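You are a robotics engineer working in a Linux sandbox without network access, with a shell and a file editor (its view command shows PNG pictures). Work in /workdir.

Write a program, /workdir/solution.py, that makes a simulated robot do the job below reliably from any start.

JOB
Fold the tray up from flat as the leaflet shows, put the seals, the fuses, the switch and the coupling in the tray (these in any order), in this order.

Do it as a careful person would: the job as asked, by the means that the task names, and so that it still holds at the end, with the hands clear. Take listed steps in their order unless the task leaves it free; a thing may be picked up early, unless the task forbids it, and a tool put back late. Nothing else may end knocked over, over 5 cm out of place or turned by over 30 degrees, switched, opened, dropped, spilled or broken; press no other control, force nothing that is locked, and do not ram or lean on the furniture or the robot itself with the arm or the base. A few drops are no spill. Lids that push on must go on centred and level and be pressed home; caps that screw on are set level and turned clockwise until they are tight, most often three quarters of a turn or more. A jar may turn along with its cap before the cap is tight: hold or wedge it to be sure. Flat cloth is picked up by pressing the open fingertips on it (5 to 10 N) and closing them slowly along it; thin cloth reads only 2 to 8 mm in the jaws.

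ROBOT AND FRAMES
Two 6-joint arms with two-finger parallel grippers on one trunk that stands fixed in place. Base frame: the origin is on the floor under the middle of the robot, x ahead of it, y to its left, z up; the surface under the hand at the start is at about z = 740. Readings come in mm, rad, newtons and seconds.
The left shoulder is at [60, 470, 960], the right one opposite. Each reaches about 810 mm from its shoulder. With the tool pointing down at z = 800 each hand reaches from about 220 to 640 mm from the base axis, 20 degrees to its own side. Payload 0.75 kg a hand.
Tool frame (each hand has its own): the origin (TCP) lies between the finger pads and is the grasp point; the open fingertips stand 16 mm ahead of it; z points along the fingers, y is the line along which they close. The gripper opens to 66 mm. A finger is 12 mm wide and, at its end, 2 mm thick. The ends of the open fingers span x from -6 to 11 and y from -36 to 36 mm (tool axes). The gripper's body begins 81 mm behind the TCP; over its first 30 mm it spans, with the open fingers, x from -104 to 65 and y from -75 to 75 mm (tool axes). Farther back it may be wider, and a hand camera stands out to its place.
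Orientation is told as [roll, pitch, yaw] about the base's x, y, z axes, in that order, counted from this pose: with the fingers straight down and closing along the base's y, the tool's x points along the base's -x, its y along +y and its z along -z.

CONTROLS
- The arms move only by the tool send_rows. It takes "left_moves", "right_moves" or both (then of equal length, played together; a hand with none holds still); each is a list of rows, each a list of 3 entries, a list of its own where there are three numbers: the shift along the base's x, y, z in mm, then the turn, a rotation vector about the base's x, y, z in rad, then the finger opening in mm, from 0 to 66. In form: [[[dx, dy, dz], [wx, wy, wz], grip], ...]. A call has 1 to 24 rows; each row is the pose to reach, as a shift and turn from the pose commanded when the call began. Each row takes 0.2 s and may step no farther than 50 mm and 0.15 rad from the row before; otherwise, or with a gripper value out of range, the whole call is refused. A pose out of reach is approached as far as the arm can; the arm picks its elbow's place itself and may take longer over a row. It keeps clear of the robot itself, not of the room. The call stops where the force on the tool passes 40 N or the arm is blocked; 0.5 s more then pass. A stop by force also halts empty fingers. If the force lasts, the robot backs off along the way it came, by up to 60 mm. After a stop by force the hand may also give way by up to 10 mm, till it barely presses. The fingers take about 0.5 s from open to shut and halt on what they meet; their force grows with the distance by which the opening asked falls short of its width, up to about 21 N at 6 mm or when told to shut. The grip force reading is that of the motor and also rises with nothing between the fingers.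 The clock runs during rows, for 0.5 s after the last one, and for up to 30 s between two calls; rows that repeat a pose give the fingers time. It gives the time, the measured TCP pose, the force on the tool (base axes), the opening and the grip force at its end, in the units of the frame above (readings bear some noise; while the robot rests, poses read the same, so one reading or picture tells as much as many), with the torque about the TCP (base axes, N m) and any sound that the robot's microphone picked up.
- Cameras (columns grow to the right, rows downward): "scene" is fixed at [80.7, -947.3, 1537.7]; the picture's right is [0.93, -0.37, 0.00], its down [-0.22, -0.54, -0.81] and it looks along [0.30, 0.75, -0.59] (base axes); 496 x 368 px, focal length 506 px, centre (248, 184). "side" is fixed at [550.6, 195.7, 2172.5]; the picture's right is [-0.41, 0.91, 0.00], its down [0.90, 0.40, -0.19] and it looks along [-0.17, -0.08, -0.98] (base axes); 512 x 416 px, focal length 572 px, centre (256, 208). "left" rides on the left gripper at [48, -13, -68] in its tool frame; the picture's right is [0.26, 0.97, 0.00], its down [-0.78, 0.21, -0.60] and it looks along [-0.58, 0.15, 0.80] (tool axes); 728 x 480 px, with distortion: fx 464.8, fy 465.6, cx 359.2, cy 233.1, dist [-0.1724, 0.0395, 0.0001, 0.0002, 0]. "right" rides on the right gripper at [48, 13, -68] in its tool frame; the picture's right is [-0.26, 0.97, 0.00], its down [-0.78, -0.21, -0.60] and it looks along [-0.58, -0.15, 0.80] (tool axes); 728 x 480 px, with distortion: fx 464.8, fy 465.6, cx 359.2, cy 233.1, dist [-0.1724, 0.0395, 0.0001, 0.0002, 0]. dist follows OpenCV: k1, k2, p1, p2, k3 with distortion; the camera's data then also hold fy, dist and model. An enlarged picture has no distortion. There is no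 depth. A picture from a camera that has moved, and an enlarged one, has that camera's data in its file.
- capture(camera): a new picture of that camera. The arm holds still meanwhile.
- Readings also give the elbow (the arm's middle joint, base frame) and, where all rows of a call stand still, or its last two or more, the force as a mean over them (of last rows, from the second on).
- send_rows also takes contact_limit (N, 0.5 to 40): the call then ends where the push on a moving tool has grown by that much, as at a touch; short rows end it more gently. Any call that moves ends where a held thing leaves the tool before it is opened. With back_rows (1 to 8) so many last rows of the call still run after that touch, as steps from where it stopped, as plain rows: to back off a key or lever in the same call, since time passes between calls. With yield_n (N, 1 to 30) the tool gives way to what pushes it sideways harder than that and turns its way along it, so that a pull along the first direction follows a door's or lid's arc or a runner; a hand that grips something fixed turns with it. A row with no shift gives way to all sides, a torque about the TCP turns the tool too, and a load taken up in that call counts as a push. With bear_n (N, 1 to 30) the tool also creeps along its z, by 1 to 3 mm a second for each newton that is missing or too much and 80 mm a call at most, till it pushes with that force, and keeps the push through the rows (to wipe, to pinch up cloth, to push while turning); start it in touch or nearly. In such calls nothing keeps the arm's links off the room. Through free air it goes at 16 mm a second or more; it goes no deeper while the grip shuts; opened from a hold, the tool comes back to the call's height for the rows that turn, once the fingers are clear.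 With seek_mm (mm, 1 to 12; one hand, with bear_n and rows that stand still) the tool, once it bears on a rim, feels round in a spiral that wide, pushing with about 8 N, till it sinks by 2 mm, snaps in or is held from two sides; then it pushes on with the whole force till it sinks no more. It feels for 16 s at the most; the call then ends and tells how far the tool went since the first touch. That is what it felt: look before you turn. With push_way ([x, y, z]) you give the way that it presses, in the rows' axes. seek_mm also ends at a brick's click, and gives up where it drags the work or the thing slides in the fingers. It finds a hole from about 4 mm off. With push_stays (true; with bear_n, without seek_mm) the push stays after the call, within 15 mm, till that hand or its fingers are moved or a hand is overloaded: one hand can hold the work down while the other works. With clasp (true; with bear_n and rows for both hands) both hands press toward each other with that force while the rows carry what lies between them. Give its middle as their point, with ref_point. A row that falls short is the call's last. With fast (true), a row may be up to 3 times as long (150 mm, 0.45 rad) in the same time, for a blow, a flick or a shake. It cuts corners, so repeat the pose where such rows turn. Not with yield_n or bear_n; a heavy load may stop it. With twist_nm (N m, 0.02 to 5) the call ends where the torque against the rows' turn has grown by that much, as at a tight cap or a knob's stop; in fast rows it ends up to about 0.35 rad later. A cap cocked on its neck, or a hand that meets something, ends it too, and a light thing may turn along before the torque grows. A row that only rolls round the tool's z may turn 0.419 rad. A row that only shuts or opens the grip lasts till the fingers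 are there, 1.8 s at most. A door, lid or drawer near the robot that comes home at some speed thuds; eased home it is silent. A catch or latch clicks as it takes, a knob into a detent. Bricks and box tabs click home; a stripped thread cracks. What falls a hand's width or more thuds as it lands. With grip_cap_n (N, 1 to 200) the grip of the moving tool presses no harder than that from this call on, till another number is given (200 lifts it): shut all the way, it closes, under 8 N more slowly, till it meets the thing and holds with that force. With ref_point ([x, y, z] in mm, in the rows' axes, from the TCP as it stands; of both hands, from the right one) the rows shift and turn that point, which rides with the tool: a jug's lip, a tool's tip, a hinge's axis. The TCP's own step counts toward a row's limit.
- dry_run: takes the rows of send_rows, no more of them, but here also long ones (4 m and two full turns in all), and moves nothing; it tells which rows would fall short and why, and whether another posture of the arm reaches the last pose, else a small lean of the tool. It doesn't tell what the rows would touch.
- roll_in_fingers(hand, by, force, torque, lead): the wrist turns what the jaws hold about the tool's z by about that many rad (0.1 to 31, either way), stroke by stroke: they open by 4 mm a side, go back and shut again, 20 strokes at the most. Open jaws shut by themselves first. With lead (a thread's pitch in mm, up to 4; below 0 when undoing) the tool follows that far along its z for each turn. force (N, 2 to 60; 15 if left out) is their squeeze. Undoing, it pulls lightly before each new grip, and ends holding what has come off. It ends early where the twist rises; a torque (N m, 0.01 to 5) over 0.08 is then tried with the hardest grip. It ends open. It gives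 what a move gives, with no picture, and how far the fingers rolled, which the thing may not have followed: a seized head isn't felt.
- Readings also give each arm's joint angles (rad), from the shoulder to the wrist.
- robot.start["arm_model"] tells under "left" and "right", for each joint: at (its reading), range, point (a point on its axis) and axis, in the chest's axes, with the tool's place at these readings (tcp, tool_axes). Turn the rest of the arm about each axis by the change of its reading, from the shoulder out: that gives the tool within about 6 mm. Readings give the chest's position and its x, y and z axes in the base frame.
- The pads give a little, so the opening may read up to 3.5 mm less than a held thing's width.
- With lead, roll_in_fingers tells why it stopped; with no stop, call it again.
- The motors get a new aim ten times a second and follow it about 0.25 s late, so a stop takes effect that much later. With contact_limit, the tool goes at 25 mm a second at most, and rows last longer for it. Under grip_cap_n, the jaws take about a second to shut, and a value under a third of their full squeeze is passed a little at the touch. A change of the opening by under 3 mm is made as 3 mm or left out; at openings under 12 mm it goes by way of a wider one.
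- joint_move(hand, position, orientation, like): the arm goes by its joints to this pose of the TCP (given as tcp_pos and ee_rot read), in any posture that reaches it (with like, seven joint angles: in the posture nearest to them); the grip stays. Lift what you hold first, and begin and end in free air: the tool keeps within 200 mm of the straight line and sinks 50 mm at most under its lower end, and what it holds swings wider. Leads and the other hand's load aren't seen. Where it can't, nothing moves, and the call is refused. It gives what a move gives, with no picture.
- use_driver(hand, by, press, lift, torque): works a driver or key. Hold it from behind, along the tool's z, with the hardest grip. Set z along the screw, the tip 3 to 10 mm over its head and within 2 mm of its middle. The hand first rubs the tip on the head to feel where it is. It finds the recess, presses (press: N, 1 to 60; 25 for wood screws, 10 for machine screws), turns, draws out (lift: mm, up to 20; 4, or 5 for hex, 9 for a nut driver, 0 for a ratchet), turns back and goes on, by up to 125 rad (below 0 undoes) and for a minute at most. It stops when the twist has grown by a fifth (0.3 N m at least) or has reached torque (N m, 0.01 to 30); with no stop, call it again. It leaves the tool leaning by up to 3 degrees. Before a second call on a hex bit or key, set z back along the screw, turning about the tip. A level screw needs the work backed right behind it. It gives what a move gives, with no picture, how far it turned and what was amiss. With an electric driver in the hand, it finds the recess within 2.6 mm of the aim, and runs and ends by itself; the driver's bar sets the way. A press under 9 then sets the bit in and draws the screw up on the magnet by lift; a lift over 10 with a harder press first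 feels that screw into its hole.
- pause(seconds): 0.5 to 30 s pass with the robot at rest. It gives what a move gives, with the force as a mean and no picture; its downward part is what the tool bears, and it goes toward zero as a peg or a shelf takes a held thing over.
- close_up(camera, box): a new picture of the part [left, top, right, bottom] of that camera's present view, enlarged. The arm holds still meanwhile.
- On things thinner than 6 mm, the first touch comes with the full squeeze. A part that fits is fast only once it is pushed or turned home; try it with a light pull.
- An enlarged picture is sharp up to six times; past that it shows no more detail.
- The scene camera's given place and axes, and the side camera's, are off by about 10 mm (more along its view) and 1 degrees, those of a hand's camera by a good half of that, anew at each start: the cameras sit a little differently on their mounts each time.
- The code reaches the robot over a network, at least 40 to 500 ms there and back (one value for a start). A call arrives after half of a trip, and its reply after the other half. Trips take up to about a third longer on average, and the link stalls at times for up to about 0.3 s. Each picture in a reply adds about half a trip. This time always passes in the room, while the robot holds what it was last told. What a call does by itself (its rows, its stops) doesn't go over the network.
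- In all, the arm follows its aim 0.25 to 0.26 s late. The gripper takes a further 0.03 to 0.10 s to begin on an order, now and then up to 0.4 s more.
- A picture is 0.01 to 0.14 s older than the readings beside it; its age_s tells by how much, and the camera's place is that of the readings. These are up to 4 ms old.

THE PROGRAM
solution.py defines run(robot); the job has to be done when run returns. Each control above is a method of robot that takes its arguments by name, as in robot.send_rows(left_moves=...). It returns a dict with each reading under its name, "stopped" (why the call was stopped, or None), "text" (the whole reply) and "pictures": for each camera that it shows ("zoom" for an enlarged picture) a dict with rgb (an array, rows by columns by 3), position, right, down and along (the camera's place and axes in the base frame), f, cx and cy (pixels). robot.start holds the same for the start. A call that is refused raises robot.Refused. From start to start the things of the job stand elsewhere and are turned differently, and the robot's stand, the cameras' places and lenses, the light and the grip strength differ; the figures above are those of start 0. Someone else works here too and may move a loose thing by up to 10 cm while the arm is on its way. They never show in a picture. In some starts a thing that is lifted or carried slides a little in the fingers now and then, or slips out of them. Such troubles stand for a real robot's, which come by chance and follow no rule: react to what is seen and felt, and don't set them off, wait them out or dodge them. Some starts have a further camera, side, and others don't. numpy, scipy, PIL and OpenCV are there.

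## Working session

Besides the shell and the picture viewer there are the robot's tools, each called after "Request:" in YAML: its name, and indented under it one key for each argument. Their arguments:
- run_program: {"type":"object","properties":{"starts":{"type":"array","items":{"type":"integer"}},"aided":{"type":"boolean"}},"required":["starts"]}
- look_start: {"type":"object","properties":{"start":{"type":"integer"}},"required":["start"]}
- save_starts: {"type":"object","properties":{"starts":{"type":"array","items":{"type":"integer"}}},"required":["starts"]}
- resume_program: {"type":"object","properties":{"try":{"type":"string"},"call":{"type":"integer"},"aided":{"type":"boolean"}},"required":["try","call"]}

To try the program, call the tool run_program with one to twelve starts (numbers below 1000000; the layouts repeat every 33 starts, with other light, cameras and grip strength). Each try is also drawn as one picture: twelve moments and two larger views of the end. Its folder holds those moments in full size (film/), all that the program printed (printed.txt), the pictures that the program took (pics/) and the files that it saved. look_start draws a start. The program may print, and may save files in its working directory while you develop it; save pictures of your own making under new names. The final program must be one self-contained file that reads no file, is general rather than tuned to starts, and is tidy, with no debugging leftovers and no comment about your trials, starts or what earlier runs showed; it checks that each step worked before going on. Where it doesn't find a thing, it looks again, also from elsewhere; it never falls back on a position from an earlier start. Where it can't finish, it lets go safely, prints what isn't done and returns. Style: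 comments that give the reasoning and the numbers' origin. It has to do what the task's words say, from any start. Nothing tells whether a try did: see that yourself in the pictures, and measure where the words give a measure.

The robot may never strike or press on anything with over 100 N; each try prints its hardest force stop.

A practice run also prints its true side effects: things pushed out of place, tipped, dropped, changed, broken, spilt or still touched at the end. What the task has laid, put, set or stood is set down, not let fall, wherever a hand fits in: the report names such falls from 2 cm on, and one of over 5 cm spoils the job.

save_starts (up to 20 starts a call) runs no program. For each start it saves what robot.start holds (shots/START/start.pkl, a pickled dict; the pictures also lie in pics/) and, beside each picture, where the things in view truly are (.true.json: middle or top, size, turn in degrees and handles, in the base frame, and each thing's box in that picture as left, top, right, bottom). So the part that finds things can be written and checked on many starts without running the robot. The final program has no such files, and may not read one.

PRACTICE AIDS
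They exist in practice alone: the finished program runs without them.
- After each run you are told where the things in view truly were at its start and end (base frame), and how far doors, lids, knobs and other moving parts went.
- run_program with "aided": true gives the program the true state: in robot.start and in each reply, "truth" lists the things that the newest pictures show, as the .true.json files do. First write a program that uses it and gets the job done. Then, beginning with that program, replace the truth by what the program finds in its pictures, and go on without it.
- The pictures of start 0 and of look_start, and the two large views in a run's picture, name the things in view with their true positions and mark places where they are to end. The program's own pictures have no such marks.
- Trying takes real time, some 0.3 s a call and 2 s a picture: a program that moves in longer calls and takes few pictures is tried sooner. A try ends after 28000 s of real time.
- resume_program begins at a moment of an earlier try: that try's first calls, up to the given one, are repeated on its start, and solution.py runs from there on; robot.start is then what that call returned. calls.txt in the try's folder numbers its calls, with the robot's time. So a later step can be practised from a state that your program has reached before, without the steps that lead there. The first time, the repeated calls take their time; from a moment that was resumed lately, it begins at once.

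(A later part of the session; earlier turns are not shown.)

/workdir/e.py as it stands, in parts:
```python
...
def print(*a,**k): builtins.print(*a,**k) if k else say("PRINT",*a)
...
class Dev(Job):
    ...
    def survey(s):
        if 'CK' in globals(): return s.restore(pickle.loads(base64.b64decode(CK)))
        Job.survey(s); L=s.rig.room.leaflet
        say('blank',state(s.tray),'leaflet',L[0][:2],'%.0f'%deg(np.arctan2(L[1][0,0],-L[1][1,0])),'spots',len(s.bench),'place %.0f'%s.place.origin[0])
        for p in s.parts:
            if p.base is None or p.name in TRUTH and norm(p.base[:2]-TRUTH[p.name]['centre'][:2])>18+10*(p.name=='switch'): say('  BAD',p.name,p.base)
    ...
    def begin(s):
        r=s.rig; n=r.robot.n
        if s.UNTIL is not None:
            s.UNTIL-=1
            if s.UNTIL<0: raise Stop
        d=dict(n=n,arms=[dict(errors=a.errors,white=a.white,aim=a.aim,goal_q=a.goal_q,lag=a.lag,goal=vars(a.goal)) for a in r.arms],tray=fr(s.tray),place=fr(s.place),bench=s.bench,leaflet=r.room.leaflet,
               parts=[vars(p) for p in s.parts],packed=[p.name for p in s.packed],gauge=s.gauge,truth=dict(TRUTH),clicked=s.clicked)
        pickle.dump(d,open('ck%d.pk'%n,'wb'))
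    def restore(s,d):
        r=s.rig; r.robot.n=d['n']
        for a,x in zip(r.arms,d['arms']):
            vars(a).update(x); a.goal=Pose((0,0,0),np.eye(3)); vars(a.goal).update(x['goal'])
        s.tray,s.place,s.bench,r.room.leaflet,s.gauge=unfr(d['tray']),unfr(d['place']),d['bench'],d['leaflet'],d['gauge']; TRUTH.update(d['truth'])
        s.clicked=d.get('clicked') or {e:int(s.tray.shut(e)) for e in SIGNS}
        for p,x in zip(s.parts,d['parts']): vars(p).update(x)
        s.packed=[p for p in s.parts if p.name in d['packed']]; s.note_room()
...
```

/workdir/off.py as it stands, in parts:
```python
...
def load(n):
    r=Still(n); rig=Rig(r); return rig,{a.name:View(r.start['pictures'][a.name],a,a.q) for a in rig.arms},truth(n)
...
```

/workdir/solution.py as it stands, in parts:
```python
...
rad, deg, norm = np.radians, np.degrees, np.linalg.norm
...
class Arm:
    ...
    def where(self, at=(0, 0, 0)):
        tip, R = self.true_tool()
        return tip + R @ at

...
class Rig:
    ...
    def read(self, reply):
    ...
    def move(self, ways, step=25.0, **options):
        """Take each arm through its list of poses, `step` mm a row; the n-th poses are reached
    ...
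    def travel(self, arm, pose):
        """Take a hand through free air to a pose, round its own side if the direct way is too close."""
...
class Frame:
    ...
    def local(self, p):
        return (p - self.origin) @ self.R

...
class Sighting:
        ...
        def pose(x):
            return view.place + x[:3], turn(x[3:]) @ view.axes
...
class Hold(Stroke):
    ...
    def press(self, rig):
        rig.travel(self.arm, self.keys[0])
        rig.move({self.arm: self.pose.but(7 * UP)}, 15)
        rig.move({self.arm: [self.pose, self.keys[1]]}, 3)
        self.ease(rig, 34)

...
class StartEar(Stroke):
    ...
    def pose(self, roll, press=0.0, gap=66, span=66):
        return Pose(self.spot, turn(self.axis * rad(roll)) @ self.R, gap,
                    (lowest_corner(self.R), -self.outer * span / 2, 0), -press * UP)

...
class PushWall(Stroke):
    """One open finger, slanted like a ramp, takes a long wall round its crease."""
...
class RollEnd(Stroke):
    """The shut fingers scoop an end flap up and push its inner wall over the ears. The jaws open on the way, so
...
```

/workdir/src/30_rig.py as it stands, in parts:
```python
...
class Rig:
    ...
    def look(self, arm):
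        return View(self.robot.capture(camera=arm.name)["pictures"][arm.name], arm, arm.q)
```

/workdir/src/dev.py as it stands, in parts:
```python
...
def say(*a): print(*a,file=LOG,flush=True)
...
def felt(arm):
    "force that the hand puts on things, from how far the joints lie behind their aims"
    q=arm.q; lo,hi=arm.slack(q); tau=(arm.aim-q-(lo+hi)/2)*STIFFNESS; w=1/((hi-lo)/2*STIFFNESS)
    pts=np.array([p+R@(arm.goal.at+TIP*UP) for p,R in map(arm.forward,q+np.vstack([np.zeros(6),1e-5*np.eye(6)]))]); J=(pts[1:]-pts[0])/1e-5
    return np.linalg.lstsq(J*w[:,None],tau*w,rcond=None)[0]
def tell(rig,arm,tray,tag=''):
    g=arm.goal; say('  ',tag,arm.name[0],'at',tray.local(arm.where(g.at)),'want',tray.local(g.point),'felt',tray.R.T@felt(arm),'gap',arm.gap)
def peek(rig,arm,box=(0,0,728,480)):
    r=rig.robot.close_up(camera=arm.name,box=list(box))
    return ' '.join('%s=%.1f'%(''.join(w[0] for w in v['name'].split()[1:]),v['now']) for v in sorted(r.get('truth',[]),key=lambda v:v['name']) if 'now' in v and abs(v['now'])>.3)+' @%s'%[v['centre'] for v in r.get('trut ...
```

```bash
cd /workdir && for r in runs/053_* runs/054_*; do echo $r; grep -A1 -E "stand a long|roll an end|lift an end" $r/log.txt | cut -c1-150; done
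```

```text
runs/053_start1
130 t=270 stand a long wall up left 4
     396.4 -0.1 1.1 w+=86 e++=-17 e+-=-17 e-+=14 clicks 0
--
180 t=394 stand a long wall up left 4
   !! STOP call 188 send_rows stopped in row 6 (right hand): the force on the tool passed its limit at 40 N (the readings are from after the stop); th
PRINT trying to stand a long wall up: stopped in row 6 (right hand): the force on the tool passed its limit at 40 N (the readings are from after the s
     425.5 -10.1 -9.9 w+=86 e++=-16 e+-=-16 w-=62 e-+=8 clicks 0
--
217 t=478 stand a long wall up left 4
     425.5 -11.1 -9.9 w+=86 e++=-16 e+-=-16 w-=87 e-+=-37 e--=-37 clicks 0
--
371 t=860 lift an end wall right -7
     390.4 1.9 0.1 w+=84 o+=14 e++=80 e+-=79 w-=88 e-+=81 e--=81 clicks 0
398 t=917 roll an end wall over the ears left 8
   !! call 412 heard: click, click
--
420 t=968 lift an end wall left -9
     386.4 2.9 0.1 w+=88 o+=90 t+=79 i+=100 e++=90 e+-=79 w-=90 o-=15 e-+=90 e--=81 clicks 2
447 t=1026 roll an end wall over the ears right 6
   !! call 461 heard: click, click
runs/054_start53
117 stand a long wall up l 4
    397 3 3 w+=87 e++=-30 e+-=-30 | 0.97 
--
164 stand a long wall up r 4
    399 4 3 w-=85 e-+=-36 e--=-36 | 0.97 
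--
295 lift an end wall r -6
    391 5 2 o+=14 w-=86 | 0.97 
322 roll an end wall over the ears l 8
    388 9 2 o+=89 t+=79 i+=100 e++=90 e-+=90 | 0.97 
347 roll an end wall over the ears l 8
    387 10 2 o+=86 t+=79 i+=100 | 0.96 
373 roll an end wall over the ears l 5
   !! call 389 heard: click, click
--
398 lift an end wall l -9
    387 7 2 o-=14 | 0.94 
427 roll an end wall over the ears r 6
   !! call 441 heard: click, click
runs/054_start61
119 stand a long wall up l -1
   force call 127 37 26
--
164 stand a long wall up l 4
   force call 172 24 34
--
PRINT While trying to stand a long wall up: stopped in row 1 (right hand): the force on the tool passed its limit at 40 N (the readings are from after
    354 -6 9 w+=65 e++=7 | 0.97 
184 stand a long wall up r 1
    353 -7 9 w+=89 e++=-27 e+-=-25 | 0.97 
--
321 lift an end wall r -4
    346 -8 8 o+=15 w-=88 | 0.97 
346 roll an end wall over the ears l 8
   !! call 362 heard: click, click
--
370 lift an end wall l -9
    340 -8 8 o-=13 | 0.95 
399 roll an end wall over the ears r 5
    337 -13 8 e+-=90 o-=90 t-=79 i-=100 e--=90 | 0.96 
424 roll an end wall over the ears r 6
   !! call 437 heard: click, click
runs/054_start64
```

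```bash
cd /workdir && cat > g1.py <<'E'
import pickle,sys,glob,re
for r in sys.argv[1:]:
    print(r)
    for f in sorted(glob.glob(r+'/look*.vw'),key=lambda f:int(re.findall(r'look(\d+)',f)[0])):
        T=pickle.load(open(f,'rb'))['truth']
        print(' ',re.findall(r'look(\d+)',f)[0],' '.join('%s=%.0f'%(''.join(w[0] for w in n.split()[1:]),v['now']) for n,v in sorted(T.items()) if 'now' in v and abs(v['now'])>2))
E
python3 g1.py runs/053_start1 runs/054_start53 runs/054_start61 runs/065_start36 runs/065_start59 runs/065_start47 runs/065_start37 | cut -c1-140 | awk 'NF<2 || $0~/ow=/' | head -80
```

```text
runs/053_start1
  398 bw=84 fw=88 lbe=80 lfe=81 low=14 rbe=79 rfe=81
  420 bw=87 fw=87 lbe=90 lfe=90 liw=100 low=90 lwt=79 rbe=79 rfe=81
  447 bw=88 fw=90 lbe=90 lfe=90 liw=100 low=90 lwt=79 rbe=79 rfe=81 row=14
  469 bw=89 fw=89 lbe=90 lfe=90 liw=100 low=90 lwt=79 rbe=90 rfe=90 riw=100 row=90 rwt=79
  483 bw=89 fw=89 lbe=90 lfe=90 liw=100 low=90 lwt=79 rbe=90 rfe=90 riw=100 row=90 rwt=79
  509 bw=89 fw=89 lbe=90 lfe=90 liw=100 low=90 lwt=79 rbe=90 rfe=90 riw=100 row=90 rwt=79
  532 bw=89 fw=89 lbe=90 lfe=90 liw=100 low=90 lwt=79 rbe=90 rfe=90 riw=100 row=90 rwt=79
  551 bw=89 fw=89 lbe=90 lfe=90 liw=100 low=90 lwt=79 rbe=90 rfe=90 riw=100 row=90 rwt=79
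  574 bw=89 fw=89 lbe=90 lfe=90 liw=100 low=90 lwt=79 rbe=90 rfe=90 riw=100 row=90 rwt=79
runs/054_start53
  322 bw=82 fw=86 lbe=80 lfe=81 low=15 rbe=80 rfe=81
  347 bw=84 fw=84 lbe=90 lfe=90 liw=106 low=90 lwt=73 rbe=80 rfe=81
  373 bw=84 fw=84 lbe=90 lfe=90 liw=102 low=90 lwt=77 rbe=80 rfe=81
  398 bw=87 fw=87 lbe=90 lfe=90 liw=101 low=90 lwt=78 rbe=80 rfe=81
  427 bw=88 fw=89 lbe=90 lfe=90 liw=101 low=90 lwt=78 rbe=80 rfe=80 row=14
  449 bw=89 fw=89 lbe=90 lfe=90 liw=101 low=90 lwt=78 rbe=90 rfe=90 riw=100 row=90 rwt=80
  468 bw=89 fw=89 lbe=90 lfe=90 liw=101 low=90 lwt=78 rbe=90 rfe=90 riw=100 row=90 rwt=80
  491 bw=89 fw=89 lbe=90 lfe=90 liw=101 low=90 lwt=78 rbe=90 rfe=90 riw=100 row=90 rwt=80
  514 bw=89 fw=89 lbe=90 lfe=90 liw=101 low=90 lwt=78 rbe=90 rfe=90 riw=100 row=90 rwt=80
  533 bw=89 fw=89 lbe=90 lfe=90 liw=101 low=90 lwt=78 rbe=90 rfe=90 riw=100 row=90 rwt=80
runs/054_start61
  346 bw=85 fw=88 lbe=81 lfe=81 low=15 rbe=80 rfe=82
  370 bw=87 fw=87 lbe=90 lfe=90 liw=100 low=90 lwt=79 rbe=80 rfe=82
  399 bw=88 fw=89 lbe=90 lfe=90 liw=100 low=90 lwt=79 rbe=79 rfe=81 row=14
  424 bw=88 fw=88 lbe=90 lfe=90 liw=100 low=90 lwt=79 rbe=90 rfe=90 riw=104 row=90 rwt=74
  446 bw=89 fw=89 lbe=90 lfe=90 liw=100 low=90 lwt=79 rbe=90 rfe=90 riw=99 row=90 rwt=80
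  467 bw=89 fw=89 lbe=90 lfe=90 liw=100 low=90 lwt=79 rbe=90 rfe=90 riw=99 row=90 rwt=80
  486 bw=89 fw=89 lbe=90 lfe=90 liw=100 low=90 lwt=79 rbe=90 rfe=90 riw=99 row=90 rwt=80
  505 bw=89 fw=89 lbe=90 lfe=90 liw=100 low=90 lwt=79 rbe=90 rfe=90 riw=99 row=90 rwt=80
  527 bw=89 fw=89 lbe=90 lfe=90 liw=100 low=90 lwt=79 rbe=90 rfe=90 riw=99 row=90 rwt=80
runs/065_start36
  350 bw=82 fw=82 lbe=81 lfe=82 low=12 rbe=79 rfe=81
  379 bw=83 fw=82 lbe=82 lfe=82 liw=71 low=51 lwt=32 rbe=79 rfe=80
  409 bw=86 fw=82 lbe=84 lfe=82 liw=74 low=51 lwt=31 rbe=78 rfe=80
  439 bw=85 fw=82 lbe=83 lfe=82 liw=74 low=51 lwt=5 rbe=78 rfe=80
  457 bw=84 fw=81 lbe=82 lfe=82 liw=74 low=51 lwt=4 rbe=78 rfe=80
  475 bw=82 fw=80 lbe=81 lfe=82 liw=74 low=51 lwt=4 rbe=78 rfe=80
  494 bw=82 fw=79 lbe=81 lfe=82 liw=74 low=51 lwt=4 rbe=78 rfe=80
  512 bw=81 fw=79 lbe=81 lfe=82 liw=74 low=51 lwt=4 rbe=78 rfe=80
runs/065_start59
  364 bw=81 fw=87 lbe=80 lfe=82 low=14 rbe=80 rfe=81
  391 bw=88 fw=88 lbe=90 lfe=90 liw=92 low=89 lwt=87 rbe=80 rfe=81
  418 bw=89 fw=90 lbe=90 lfe=90 liw=92 low=90 lwt=87 rbe=80 rfe=81 row=15
  444 bw=89 fw=89 lbe=90 lfe=90 liw=92 low=90 lwt=87 rbe=90 rfe=90 riw=86 row=90 rwt=93
  467 bw=89 fw=89 lbe=90 lfe=90 liw=92 low=90 lwt=87 rbe=90 rfe=90 riw=86 row=90 rwt=93
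  489 bw=89 fw=89 lbe=90 lfe=90 liw=92 low=90 lwt=87 rbe=90 rfe=90 riw=86 row=90 rwt=93
  516 bw=89 fw=89 lbe=90 lfe=90 liw=92 low=90 lwt=87 rbe=90 rfe=90 riw=86 row=90 rwt=93
  550 bw=89 fw=89 lbe=90 lfe=90 liw=92 low=90 lwt=87 rbe=90 rfe=90 riw=86 row=90 rwt=93
  573 bw=89 fw=89 lbe=90 lfe=90 liw=92 low=90 lwt=87 rbe=90 rfe=90 riw=86 row=90 rwt=93
runs/065_start47
  510 bw=85 fw=86 lbe=80 lfe=82 low=14 rbe=80 rfe=80
  539 bw=88 fw=88 lbe=90 lfe=90 liw=86 low=90 lwt=93 rbe=80 rfe=80
  566 bw=88 fw=89 lbe=90 lfe=90 liw=86 low=90 lwt=93 rbe=80 rfe=80 row=12
  595 bw=89 fw=89 lbe=90 lfe=90 liw=86 low=90 lwt=93 rbe=90 rfe=90 riw=91 row=90 rwt=88
  605 bw=89 fw=89 lbe=90 lfe=90 liw=86 low=90 lwt=93 rbe=90 rfe=90 riw=91 row=90 rwt=88
  632 bw=89 fw=89 lbe=90 lfe=90 liw=86 low=90 lwt=93 rbe=90 rfe=90 riw=91 row=90 rwt=88
  668 bw=89 fw=89 lbe=90 lfe=90 liw=86 low=90 lwt=93 rbe=90 rfe=90 riw=91 row=90 rwt=88
  687 bw=89 fw=89 lbe=90 lfe=90 liw=86 low=90 lwt=93 rbe=90 rfe=90 riw=91 row=90 rwt=88
  695 bw=89 fw=89 lbe=90 lfe=90 liw=86 low=90 lwt=93 rbe=90 rfe=90 riw=91 row=90 rwt=88
  751 bw=89 fw=89 lbe=90 lfe=90 liw=86 low=90 lwt=93 rbe=90 rfe=90 riw=91 row=90 rwt=88
  759 bw=89 fw=89 lbe=90 lfe=90 liw=86 low=90 lwt=93 rbe=90 rfe=90 riw=91 row=90 rwt=88
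  781 bw=89 fw=89 lbe=90 lfe=90 liw=86 low=90 lwt=93 rbe=90 rfe=90 riw=91 row=90 rwt=88
  803 bw=89 fw=89 lbe=90 lfe=90 liw=86 low=90 lwt=93 rbe=90 rfe=90 riw=91 row=90 rwt=88
  825 bw=89 fw=89 lbe=90 lfe=90 liw=86 low=90 lwt=93 rbe=90 rfe=90 riw=91 row=90 rwt=88
runs/065_start37
  461 bw=82 fw=87 lbe=80 lfe=80 low=14 rbe=79 rfe=80
  490 bw=84 fw=84 lbe=82 lfe=82 liw=69 low=52 lwt=38 rbe=78 rfe=80
  508 bw=86 fw=86 lbe=84 lfe=84 liw=77 low=51 lwt=17 rbe=78 rfe=79
  526 bw=85 fw=85 lbe=83 lfe=83 liw=77 low=51 lwt=3 rbe=78 rfe=79
  544 bw=84 fw=84 lbe=82 lfe=82 liw=77 low=51 lwt=11 rbe=78 rfe=79
  562 bw=83 fw=83 lbe=82 lfe=82 liw=77 low=51 lwt=3 rbe=78 rfe=79
  580 bw=82 fw=82 lbe=81 lfe=81 liw=77 low=52 lwt=8 rbe=78 rfe=79
  598 bw=81 fw=81 lbe=80 lfe=81 liw=77 low=52 lwt=3 rbe=78 rfe=79
```

```bash
cd /workdir && cat > b.sh <<'E'
# usage: sh b.sh [checkpoint files]  -> solution.py = src + dev + e.py + sk.py (one-off experiment)
cd /workdir; cat src/[0-9]*.py src/dev.py e.py sk.py > solution.py
if [ -n "$1" ]; then echo "CK=[]" >> solution.py; for f in "$@"; do echo "CK.append('$(base64 -w0 $f)')" >> solution.py; done; fi
python3 -m py_compile solution.py
E
python3 - <<'E'
s=open('e.py').read()
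s=s.replace("return s.restore(pickle.loads(base64.b64decode(CK)))","return s.restore(min((pickle.loads(base64.b64decode(c)) for c in CK),key=lambda d:sum(norm(a.q-x['goal_q']) for a,x in zip(s.rig.arms,d['arms']))+1e-3*abs(d.get('t',0)-s.rig.robot.start['t'])))")
s=s.replace("d=dict(n=n,","d=dict(n=n,t=r.robot.t,")
open('e.py','w').write(s)
E
cat > sk.py <<'E'
def setup(job):
    job.UNTIL=1
    def roll(self, rig, hold):
        arm = self.arm; say('opt',self.lean,self.tilt,self.flip,'hold',self.tray.local(hold.pose.point),hold.pose.R[:,2])
        hold.press(rig)
        rig.travel(arm, self.keys[0])
        rig.move({arm: self.way_in[1:]}, 12)
        def show(t): tell(rig,arm,self.tray,t); say('       hold',self.tray.local(hold.arm.where(hold.pose.at)),'%.0f'%hold.arm.force,peek(rig,arm))
        show('in')
        for a,b in((10,41),(45,71),(75,91),(95,116),(120,136)):
            rig.move({arm: [self.pose(s) for s in range(a,b,5)]}, 12, grip_cap_n=200); show(b-1)
        for a in range(144,271,14):
            try: rig.move({arm: [self.pose(s) for s in (a,min(a+7,270))]}, 30)
            except Slipped: pass
            show(a+7)
        raise Stop
    RollEnd.work=roll
    def push(self, rig, hold):
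        arm = self.arm; say('opt',self.y,self.R[:,2],'hold',self.tray.local(hold.pose.point),hold.pose.R[:,2])
        def show(t): tell(rig,arm,self.tray,t); say('       hold',self.tray.local(hold.arm.where(hold.pose.at)),'%.0f %.0f'%(hold.arm.force,norm(hold.arm.goal.push)),self.tray.R.T@felt(hold.arm),peek(rig,arm))
        hold.press(rig)
        rig.travel(arm, self.keys[0])
        rig.move({arm: self.pose(self.start, 9)}, 15); show('in')
        for a in np.arange(self.start,125,12):
            rig.move({arm: [self.pose(b) for b in (a,a+4,a+8)]}, 4); show('%.0f'%(a+8))
        raise Stop
    PushWall.work=push
E
sh b.sh runs/065_start36/ck350.pk runs/065_start37/ck200.pk; ls -la solution.py
```

```text
-rw-r--r-- 1 agent agent 154678 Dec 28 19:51 solution.py
```

Request:
resume_program:
  try: "065_start36"
  call: 350
  aided: true

```text
start 36: the program ran to its end; ended at 883 s after 36 calls; force stops 0; side effects: spares left side is still touched; spares left inner is still touched; picture: runs/066_start36/film.png
truly, at the start (base frame, mm): tray middle [451.0, -90.0, 741.0], turned -106.0 degrees; seals middle [513.0, 277.0, 751.0], turned 57.0 degrees; tray inside top [455.0, -91.0, 743.0], turned -106.0 degrees; fuses middle [546.0, -434.0, 750.0], turned -100.0 degrees; switch middle [628.0, 232.0, 752.0], turned 50.0 degrees; coupling middle [542.0, -265.0, 755.0], turned 1.0 degrees; tray left front ear middle [401.0, 65.0, 741.0], turned to 0.0 degrees (shut 90.0, open 0.0); tray front wall middle [362.0, -63.0, 741.0], turned to 0.0 degrees (shut 90.0, open 0.0); tray left outer wall middle [489.0, 40.0, 741.0], turned to 0.0 degrees (shut 90.0, open 0.0); tray left wall top middle [497.0, 69.0, 741.0], turned to 0.0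 degrees (shut 90.0, open 0.0); tray left inner wall middle [506.0, 97.0, 741.0], turned to 0.0 degrees (shut 90.0, open 0.0); tray right front ear middle [325.0, -193.0, 741.0], turned to 0.0 degrees (shut 90.0, open 0.0); tray right outer wall middle [413.0, -219.0, 741.0], turned to 0.0 degrees (shut 90.0, open 0.0); tray right wall top middle [404.0, -248.0, 741.0], turned to 0.0 degrees (shut 90.0, open 0.0); tray right inner wall middle [396.0, -276.0, 741.0], turned to 0.0 degrees (shut 90.0, open 0.0); tray left back ear middle [577.0, 14.0, 741.0], turned to 0.0 degrees (shut 90.0, open 0.0)
truly, at the end (base frame, mm): tray middle [388.0, 7.0, 741.0], turned -93.0 degrees; seals middle [513.0, 277.0, 751.0], turned 57.0 degrees; tray inside top [392.0, 7.0, 743.0], turned -93.0 degrees; fuses middle [546.0, -434.0, 750.0], turned -100.0 degrees; switch middle [628.0, 232.0, 752.0], turned 50.0 degrees; coupling middle [467.0, -404.0, 755.0], turned 1.0 degrees; tray left inner wall middle [393.0, 107.0, 771.0], turned to 109.8 degrees (shut 90.0, open 0.0); tray left outer wall middle [393.0, 116.0, 768.0], turned to 89.7 degrees (shut 90.0, open 0.0); tray left wall top middle [393.0, 113.0, 796.0], turned to 64.5 degrees (shut 90.0, open 0.0); tray left back ear middle [433.0, 111.0, 770.0], turned to 89.6 degrees (shut 90.0, open 0.0); tray left front ear middle [353.0, 114.0, 770.0], turned to 89.6 degrees (shut 90.0, open 0.0); tray right back ear middle [424.0, -105.0, 770.0], turned to 78.9 degrees (shut 90.0, open 0.0); tray right front ear middle [343.0, -100.0, 770.0], turned to 80.7 degrees (shut 90.0, open 0.0); tray back wall middle [458.0, 4.0, 768.0], turned to 83.6 degrees (shut 90.0, open 0.0); tray front wall middle [319.0, 11.0, 768.0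], turned to 83.6 degrees (shut 90.0, open 0.0); tray right outer wall middle [382.0, -127.0, 742.0], turned to 0.3 degrees (shut 90.0, open 0.0)
truly, parts that move: tray left front ear turns from 90 (shut) to 0 (open) degrees: 0 at the start, -38.9 to 153.4 on the way, 89.6 at the end; tray front wall turns from 90 (shut) to 0 (open) degrees: 0 at the start, -2.9 to 150.2 on the way, 83.6 at the end; tray left outer wall turns from 90 (shut) to 0 (open) degrees: 0 at the start, 0 to 92.5 on the way, 89.7 at the end; tray left wall top turns from 90 (shut) to 0 (open) degrees: 0 at the start, -1.2 to 70 on the way, 64.5 at the end; tray left inner wall turns from 90 (shut) to 0 (open) degrees: 0 at the start, -1.4 to 113.3 on the way, 109.8 at the end; tray right front ear turns from 90 (shut) to 0 (open) degrees: 0 at the start, -38.9 to 151.3 on the way, 80.7 at the end; tray right outer wall turns from 90 (shut) to 0 (open) degrees: 0 at the start, -1.9 to 2.1 on the way, 0.3 at the end; tray right wall top turns from 90 (shut) to 0 (open) degrees: 0 at the start, 0 to 1.8 on the way, 0.5 at the end
```

Request:
resume_program:
  try: "065_start37"
  call: 200
  aided: true

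```text
start 37: the program ran to its end; ended at 449 s after 24 calls; force stops 0; side effects: spares is still touched; spares front is still touched; picture: runs/067_start37/film.png
truly, at the start (base frame, mm): tray middle [385.0, -5.0, 741.0], turned -56.0 degrees; seals middle [366.0, 302.0, 751.0], turned -14.0 degrees; tray inside top [389.0, -3.0, 743.0], turned -56.0 degrees; fuses middle [564.0, -266.0, 750.0], turned 93.0 degrees; switch middle [551.0, 65.0, 752.0], turned -91.0 degrees; coupling middle [360.0, -326.0, 755.0], turned -6.0 degrees; tray right front ear middle [384.0, -168.0, 741.0], turned to 0.0 degrees (shut 90.0, open 0.0); tray right outer wall middle [461.0, -117.0, 741.0], turned to 0.0 degrees (shut 90.0, open 0.0); tray right wall top middle [478.0, -142.0, 741.0], turned to 0.0 degrees (shut 90.0, open 0.0); tray right inner wall middle [494.0, -166.0, 741.0], turned to 0.0 degrees (shut 90.0, open 0.0); tray left outer wall middle [310.0, 107.0, 741.0], turned to 0.0 degrees (shut 90.0, open 0.0); tray front wall middle [308.0, -57.0, 741.0], turned to 0.0 degrees (shut 90.0, open 0.0); tray left wall top middle [293.0, 132.0, 741.0], turned to 0.0 degrees (shut 90.0, open 0.0); tray left back ear middle [386.0, 158.0, 741.0], turned to 0.0 degrees (shut 90.0, open 0.0); tray left inner wall middle [277.0, 156.0, 741.0], turned to 0.0 degrees (shut 90.0, open 0.0); tray left front ear middle [234.0, 55.0, 741.0], turned to 0.0 degrees (shut 90.0, open 0.0)
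truly, at the end (base frame, mm): tray middle [390.0, -9.0, 743.0], turned -92.0 degrees; seals middle [286.0, 374.0, 751.0], turned 0.0 degrees; tray inside top [394.0, -9.0, 745.0], turned -92.0 degrees; fuses middle [564.0, -266.0, 750.0], turned 93.0 degrees; switch middle [551.0, 65.0, 752.0], turned -91.0 degrees; coupling middle [286.0, -316.0, 755.0], turned -8.0 degrees; tray back wall middle [458.0, -11.0, 770.0], turned to 86.3 degrees (shut 90.0, open 0.0); tray front wall middle [335.0, -7.0, 767.0], turned to 114.6 degrees (shut 90.0, open 0.0); tray left front ear middle [339.0, 128.0, 764.0], turned to 0.1 degrees (shut 90.0, open 0.0); tray left outer wall middle [395.0, 126.0, 741.0], turned to 0.9 degrees (shut 90.0, open 0.0); tray right outer wall middle [385.0, -144.0, 743.0], turned to -4.7 degrees (shut 90.0, open 0.0); tray right back ear middle [467.0, -142.0, 770.0], turned to -28.0 degrees (shut 90.0, open 0.0); tray right front ear middle [336.0, -140.0, 765.0], turned to 13.4 degrees (shut 90.0, open 0.0); tray left wall top middle [396.0, 156.0, 741.0], turned to 0.0 degrees (shut 90.0, open 0.0); tray left back ear middle [477.0, 119.0, 765.0], turned to -28.9 degrees (shut 90.0, open 0.0); tray right wall top middle [384.0, -174.0, 741.0], turned to 4.0 degrees (shut 90.0, open 0.0)
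truly, parts that move: tray right front ear turns from 90 (shut) to 0 (open) degrees: 0 at the start, 0 to 34.7 on the way, 13.4 at the end; tray right outer wall turns from 90 (shut) to 0 (open) degrees: 0 at the start, -4.7 to 2.6 on the way, -4.7 at the end; tray right wall top turns from 90 (shut) to 0 (open) degrees: 0 at the start, 0 to 4 on the way, 4 at the end; tray right inner wall turns from 90 (shut) to 0 (open) degrees: 0 at the start, 0 to 0 on the way, -0 at the end; tray left outer wall turns from 90 (shut) to 0 (open) degrees: 0 at the start, 0 to 2.8 on the way, 0.9 at the end; tray front wall turns from 90 (shut) to 0 (open) degrees: 0 at the start, -0.3 to 114.6 on the way, 114.6 at the end; tray left wall top turns from 90 (shut) to 0 (open) degrees: 0 at the start, 0 to 0 on the way, 0 at the end; tray left back ear turns from 90 (shut) to 0 (open) degrees: 0 at the start, -50.4 to 0.8 on the way, -28.9 at the end
```

```bash
cd /workdir; cat runs/066_start36/log.txt runs/067_start37/log.txt | cut -c1-220
```

```text
350 roll an end wall over the ears l 8
opt 0.75 0 -1 hold [ -0. -40.   3.] [ 0.   0.4 -0.9]
   in l at [  3.3 211.4   5.2] want [ -0.  201.    7.5] felt [  5.  -15.2 -11.2] gap 0.0
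       hold [ -1.8 -40.1   3.4] 26 bw=82.2 fw=82.1 lbe=80.5 liw=-1.4 low=12.0 lwt=-1.2 rbe=79.0 rfe=80.8 row=0.7 rwt=0.5 @[[389.0, 6.0, 741.0]]
   40 l at [  3.1 184.6  58.8] want [ -0.  183.3  56.4] felt [-4.1 -0.4  3.8] gap 0.0
       hold [ -1.9 -40.2   3.4] 24 bw=82.2 fw=82.1 lbe=80.5 lfe=82.1 liw=7.7 low=34.4 lwt=8.6 rbe=79.0 rfe=80.8 row=0.7 @[[389.0, 6.0, 741.0]]
   70 l at [  1.6 149.9  84.9] want [  0. 149.  85.] felt [ 0.7 -3.4 -0.7] gap 23.8
       hold [ -1.9 -40.2   3.4] 24 bw=81.6 fw=81.7 lbe=82.7 lfe=82.7 liw=7.3 low=58.6 lwt=8.3 rbe=79.0 rfe=80.8 row=0.7 @[[389.0, 6.0, 741.0]]
   90 l at [  1.  121.3  92.7] want [  0.  120.3  93.5] felt [ 1.7 -4.7 -3.6] gap 46.6
       hold [ -1.9 -40.2   3.4] 24 bw=81.5 fw=80.5 lbe=87.0 lfe=86.8 liw=6.3 low=77.6 lwt=7.3 rbe=79.0 rfe=80.8 row=0.7 @[[389.0, 6.0, 741.0]]
   115 l at [ 0.5 94.1 90.6] want [-0.  94.1 91.9] felt [ 2.1 -5.9  0.2] gap 46.6
       hold [ -1.9 -40.3   3.4] 23 bw=81.5 fw=80.3 lbe=95.2 lfe=94.5 liw=9.9 low=91.1 lwt=12.3 rbe=79.0 rfe=80.8 row=0.7 @[[389.0, 6.0, 741.0]]
   135 l at [ 0.6 81.9 84.3] want [-0.  82.3 84.9] felt [-0.4 -2.8 -1.3] gap 46.9
       hold [ -1.9 -40.3   3.4] 23 bw=81.3 fw=80.2 lbe=105.6 lfe=103.6 liw=12.6 low=92.4 lwt=27.7 rbe=79.0 rfe=80.8 row=0.7 @[[389.0, 6.0, 741.0]]
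   151 l at [ 0.6 74.4 75.9] want [ 0.  74.9 76.6] felt [  2.7  -5.6 -12.3] gap 47.1
       hold [ -1.9 -40.3   3.4] 23 bw=81.2 fw=80.1 lbe=105.6 lfe=103.6 liw=12.6 low=92.4 lwt=44.4 rbe=79.0 rfe=80.8 row=0.7 @[[389.0, 6.0, 741.0]]
   165 l at [ 0.6 70.1 66.2] want [ 0.  69.1 68.3] felt [  1.9  -4.7 -15.8] gap 47.1
       hold [ -1.9 -40.3   3.4] 24 bw=81.2 fw=80.1 lbe=98.6 lfe=97.7 liw=12.6 low=91.5 lwt=62.2 rbe=79.0 rfe=80.8 row=0.7 @[[389.0, 6.0, 741.0]]
   179 l at [ 1.3 67.4 60.4] want [-0.  65.4 58.5] felt [  3.6  -7.6 -17.1] gap 46.6
       hold [ -1.9 -40.3   3.4] 24 bw=81.2 fw=80.7 lbe=100.4 lfe=99.8 liw=14.6 low=91.8 lwt=70.0 rbe=79.0 rfe=80.8 row=0.7 @[[389.0, 6.0, 741.0]]
   193 l at [ 2.5 65.4 52. ] want [ 0.  64.3 47.7] felt [-1.6 -0.8 -9. ] gap 46.6
       hold [ -1.9 -40.4   3.4] 24 bw=81.2 fw=81.0 lbe=100.0 lfe=99.2 liw=33.1 low=91.7 lwt=66.2 rbe=79.0 rfe=80.8 row=0.7 @[[389.0, 6.0, 741.0]]
   207 l at [ 2.6 65.  42.6] want [-0.  65.8 37.1] felt [-3.7  2.4  1.8] gap 43.5
       hold [ -1.9 -40.4   3.4] 24 bw=81.5 fw=81.2 lbe=97.6 lfe=97.1 liw=55.1 low=91.4 lwt=60.5 rbe=79.0 rfe=80.8 row=0.7 @[[389.0, 6.0, 741.0]]
   221 l at [ 2.9 68.2 32. ] want [ 0.  69.6 27.9] felt [ 0.4 -2.  -5.8] gap 39.8
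       hold [ -1.8 -40.4   3.4] 23 bw=82.0 fw=81.9 lbe=94.5 lfe=94.5 liw=64.1 low=91.0 lwt=65.9 rbe=79.0 rfe=80.8 row=0.7 @[[389.0, 6.0, 741.0]]
   235 l at [ 3.9 75.8 25.2] want [-0.  75.9 19.7] felt [-0.7 -0.4 -8.1] gap 31.0
       hold [ -1.8 -40.5   3.4] 24 bw=82.2 fw=82.2 lbe=89.2 lfe=89.2 liw=81.5 low=87.8 lwt=65.7 rbe=79.0 rfe=80.8 row=0.7 @[[389.0, 5.0, 741.0]]
   249 l at [ 2.7 84.4 16.2] want [ 0.  84.7 13.1] felt [-0.5  1.2 -2.1] gap 25.1
       hold [ -1.8 -40.6   3.4] 25 bw=82.9 fw=82.8 lbe=89.3 lfe=89.3 liw=93.4 low=88.5 lwt=66.4 rbe=79.0 rfe=80.8 row=0.7 @[[389.0, 5.0, 741.0]]
   !! STOP call 383 send_rows stopped in row 2 (left hand): the held thing left the tool; the commanded pose is now the measured one
   263 l at [ 2.3 94.7 15.9] want [ 0.  94.8 14.6] felt [ 0.9 -0.8 -2.2] gap 14.1
       hold [ -1.9 -40.4   3.9] 2 bw=83.3 fw=83.3 lbe=89.7 lfe=89.7 liw=106.3 low=89.5 lwt=67.0 rbe=79.0 rfe=80.8 row=0.7 @[[389.0, 6.0, 742.0]]
   277 l at [ 2.7 98.6 15.9] want [  0.  100.   15.5] felt [ 1.5 -1.  -6.4] gap 8.8
       hold [ -1.2 -40.5   3.7] 2 bw=83.6 fw=83.6 lbe=89.7 lfe=89.7 liw=113.3 low=90.1 lwt=66.6 rbe=78.9 rfe=80.7 row=0.4 @[[388.0, 5.0, 741.0]]
undone ['fold the tray', 'put the switch in the tray', 'put the seals in the tray', 'put the fuses in the tray', 'put the coupling in the tray'] calls 386 t 882 real 81
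200 stand a long wall up l 5
opt 45 [ 0.2 -0.3 -0.9] hold [ 12. -10.   3.] [ 0.   0.5 -0.9]
   in l at [-126.5   44.1   20.3] want [-125.1   45.    21.1] felt [  7.4 -12.7 -29.3] gap 49.9
       hold [ 12.2 -10.    3.3] 25 18 [ -4.3  -4.9 -17.8] bw=86.3 fw=21.5 lbe=-28.9 low=0.8 rbe=-28.0 rfe=14.4 row=0.8 @[[390.0, -9.0, 741.0]]
   28 l at [-113.8   45.4   26. ] want [-113.9   45.    24.8] felt [-0.3  5.7 19.2] gap 50.2
       hold [ 12.2 -10.1   3.3] 25 18 [ -4.3  -4.9 -17.9] bw=86.3 fw=26.9 lbe=-28.9 low=0.8 rbe=-28.0 rfe=14.4 row=0.8 @[[390.0, -9.0, 741.0]]
   40 l at [-108.1   44.4   36.4] want [-108.    45.    34.2] felt [ 0.6  8.5 24.4] gap 51.0
       hold [ 12.2 -10.1   3.2] 24 18 [ -4.3  -5.  -18. ] bw=86.3 fw=38.1 lbe=-28.9 low=0.8 rbe=-28.0 rfe=14.4 row=0.8 @[[390.0, -9.0, 741.0]]
   52 l at [-101.8   44.1   42.8] want [-100.3   45.    42.1] felt [-0.   9.9 25. ] gap 51.0
       hold [ 12.2 -10.2   3.2] 24 18 [ -4.4  -5.  -18.1] bw=86.3 fw=48.2 lbe=-28.9 low=0.8 rbe=-28.0 rfe=14.4 row=0.8 @[[390.0, -9.0, 741.0]]
   64 l at [-92.8  43.6  46.1] want [-91.1  45.   48.2] felt [-2.2 13.1 28.1] gap 50.7
       hold [ 12.2 -10.1   3.3] 24 18 [ -4.3  -4.9 -17.9] bw=86.3 fw=60.0 lbe=-28.9 low=0.7 rbe=-28.0 rfe=14.4 row=0.8 @[[390.0, -9.0, 741.0]]
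   76 l at [-82.1  45.1  49.2] want [-80.9  45.   52.3] felt [-4.  14.5 28.7] gap 50.7
       hold [ 12.2 -10.2   3.3] 24 18 [ -4.3  -4.9 -18.1] bw=86.3 fw=73.6 lbe=-28.9 low=0.7 rbe=-28.0 rfe=14.4 row=0.8 @[[390.0, -9.0, 741.0]]
   88 l at [-72.8  44.3  41.8] want [-69.6  45.   43.2] felt [3.3 4.4 8.3] gap 51.0
       hold [ 12.2 -10.2   3.2] 25 18 [ -4.4  -5.  -18.1] bw=86.3 fw=82.8 lbe=-28.9 low=0.7 rbe=-28.0 rfe=14.4 row=0.8 @[[390.0, -9.0, 741.0]]
   100 l at [-62.9  44.2  42.2] want [-60.8  45.   42.9] felt [ 1.   6.8 10.2] gap 50.7
       hold [ 12.2 -10.2   3.2] 24 18 [ -4.4  -5.  -18.1] bw=86.3 fw=97.3 lbe=-28.9 low=0.7 rbe=-28.0 rfe=14.3 @[[390.0, -9.0, 741.0]]
   112 l at [-59.2  43.7  41.2] want [-52.3  45.   40.9] felt [7. 1. 4.] gap 51.5
       hold [ 12.4 -10.2   3.5] 27 18 [ -5.1  -5.9 -19.7] bw=86.3 fw=101.9 lbe=-28.9 low=0.7 rbe=-28.0 rfe=14.0 row=-1.2 rwt=1.2 @[[390.0, -9.0, 742.0]]
   124 l at [-51.3  43.4  39.1] want [-44.5  45.   37. ] felt [5.2 3.  5.5] gap 51.5
       hold [ 12.5 -10.1   5.1] 29 18 [ -3.3  -3.2 -20.6] bw=86.3 fw=114.4 lbe=-28.9 low=0.9 rbe=-28.0 rfe=13.5 row=-4.7 rwt=4.0 @[[390.0, -9.0, 743.0]]
undone ['fold the tray', 'put the switch in the tray', 'put the seals in the tray', 'put the fuses in the tray', 'put the coupling in the tray'] calls 224 t 449 real 62
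```

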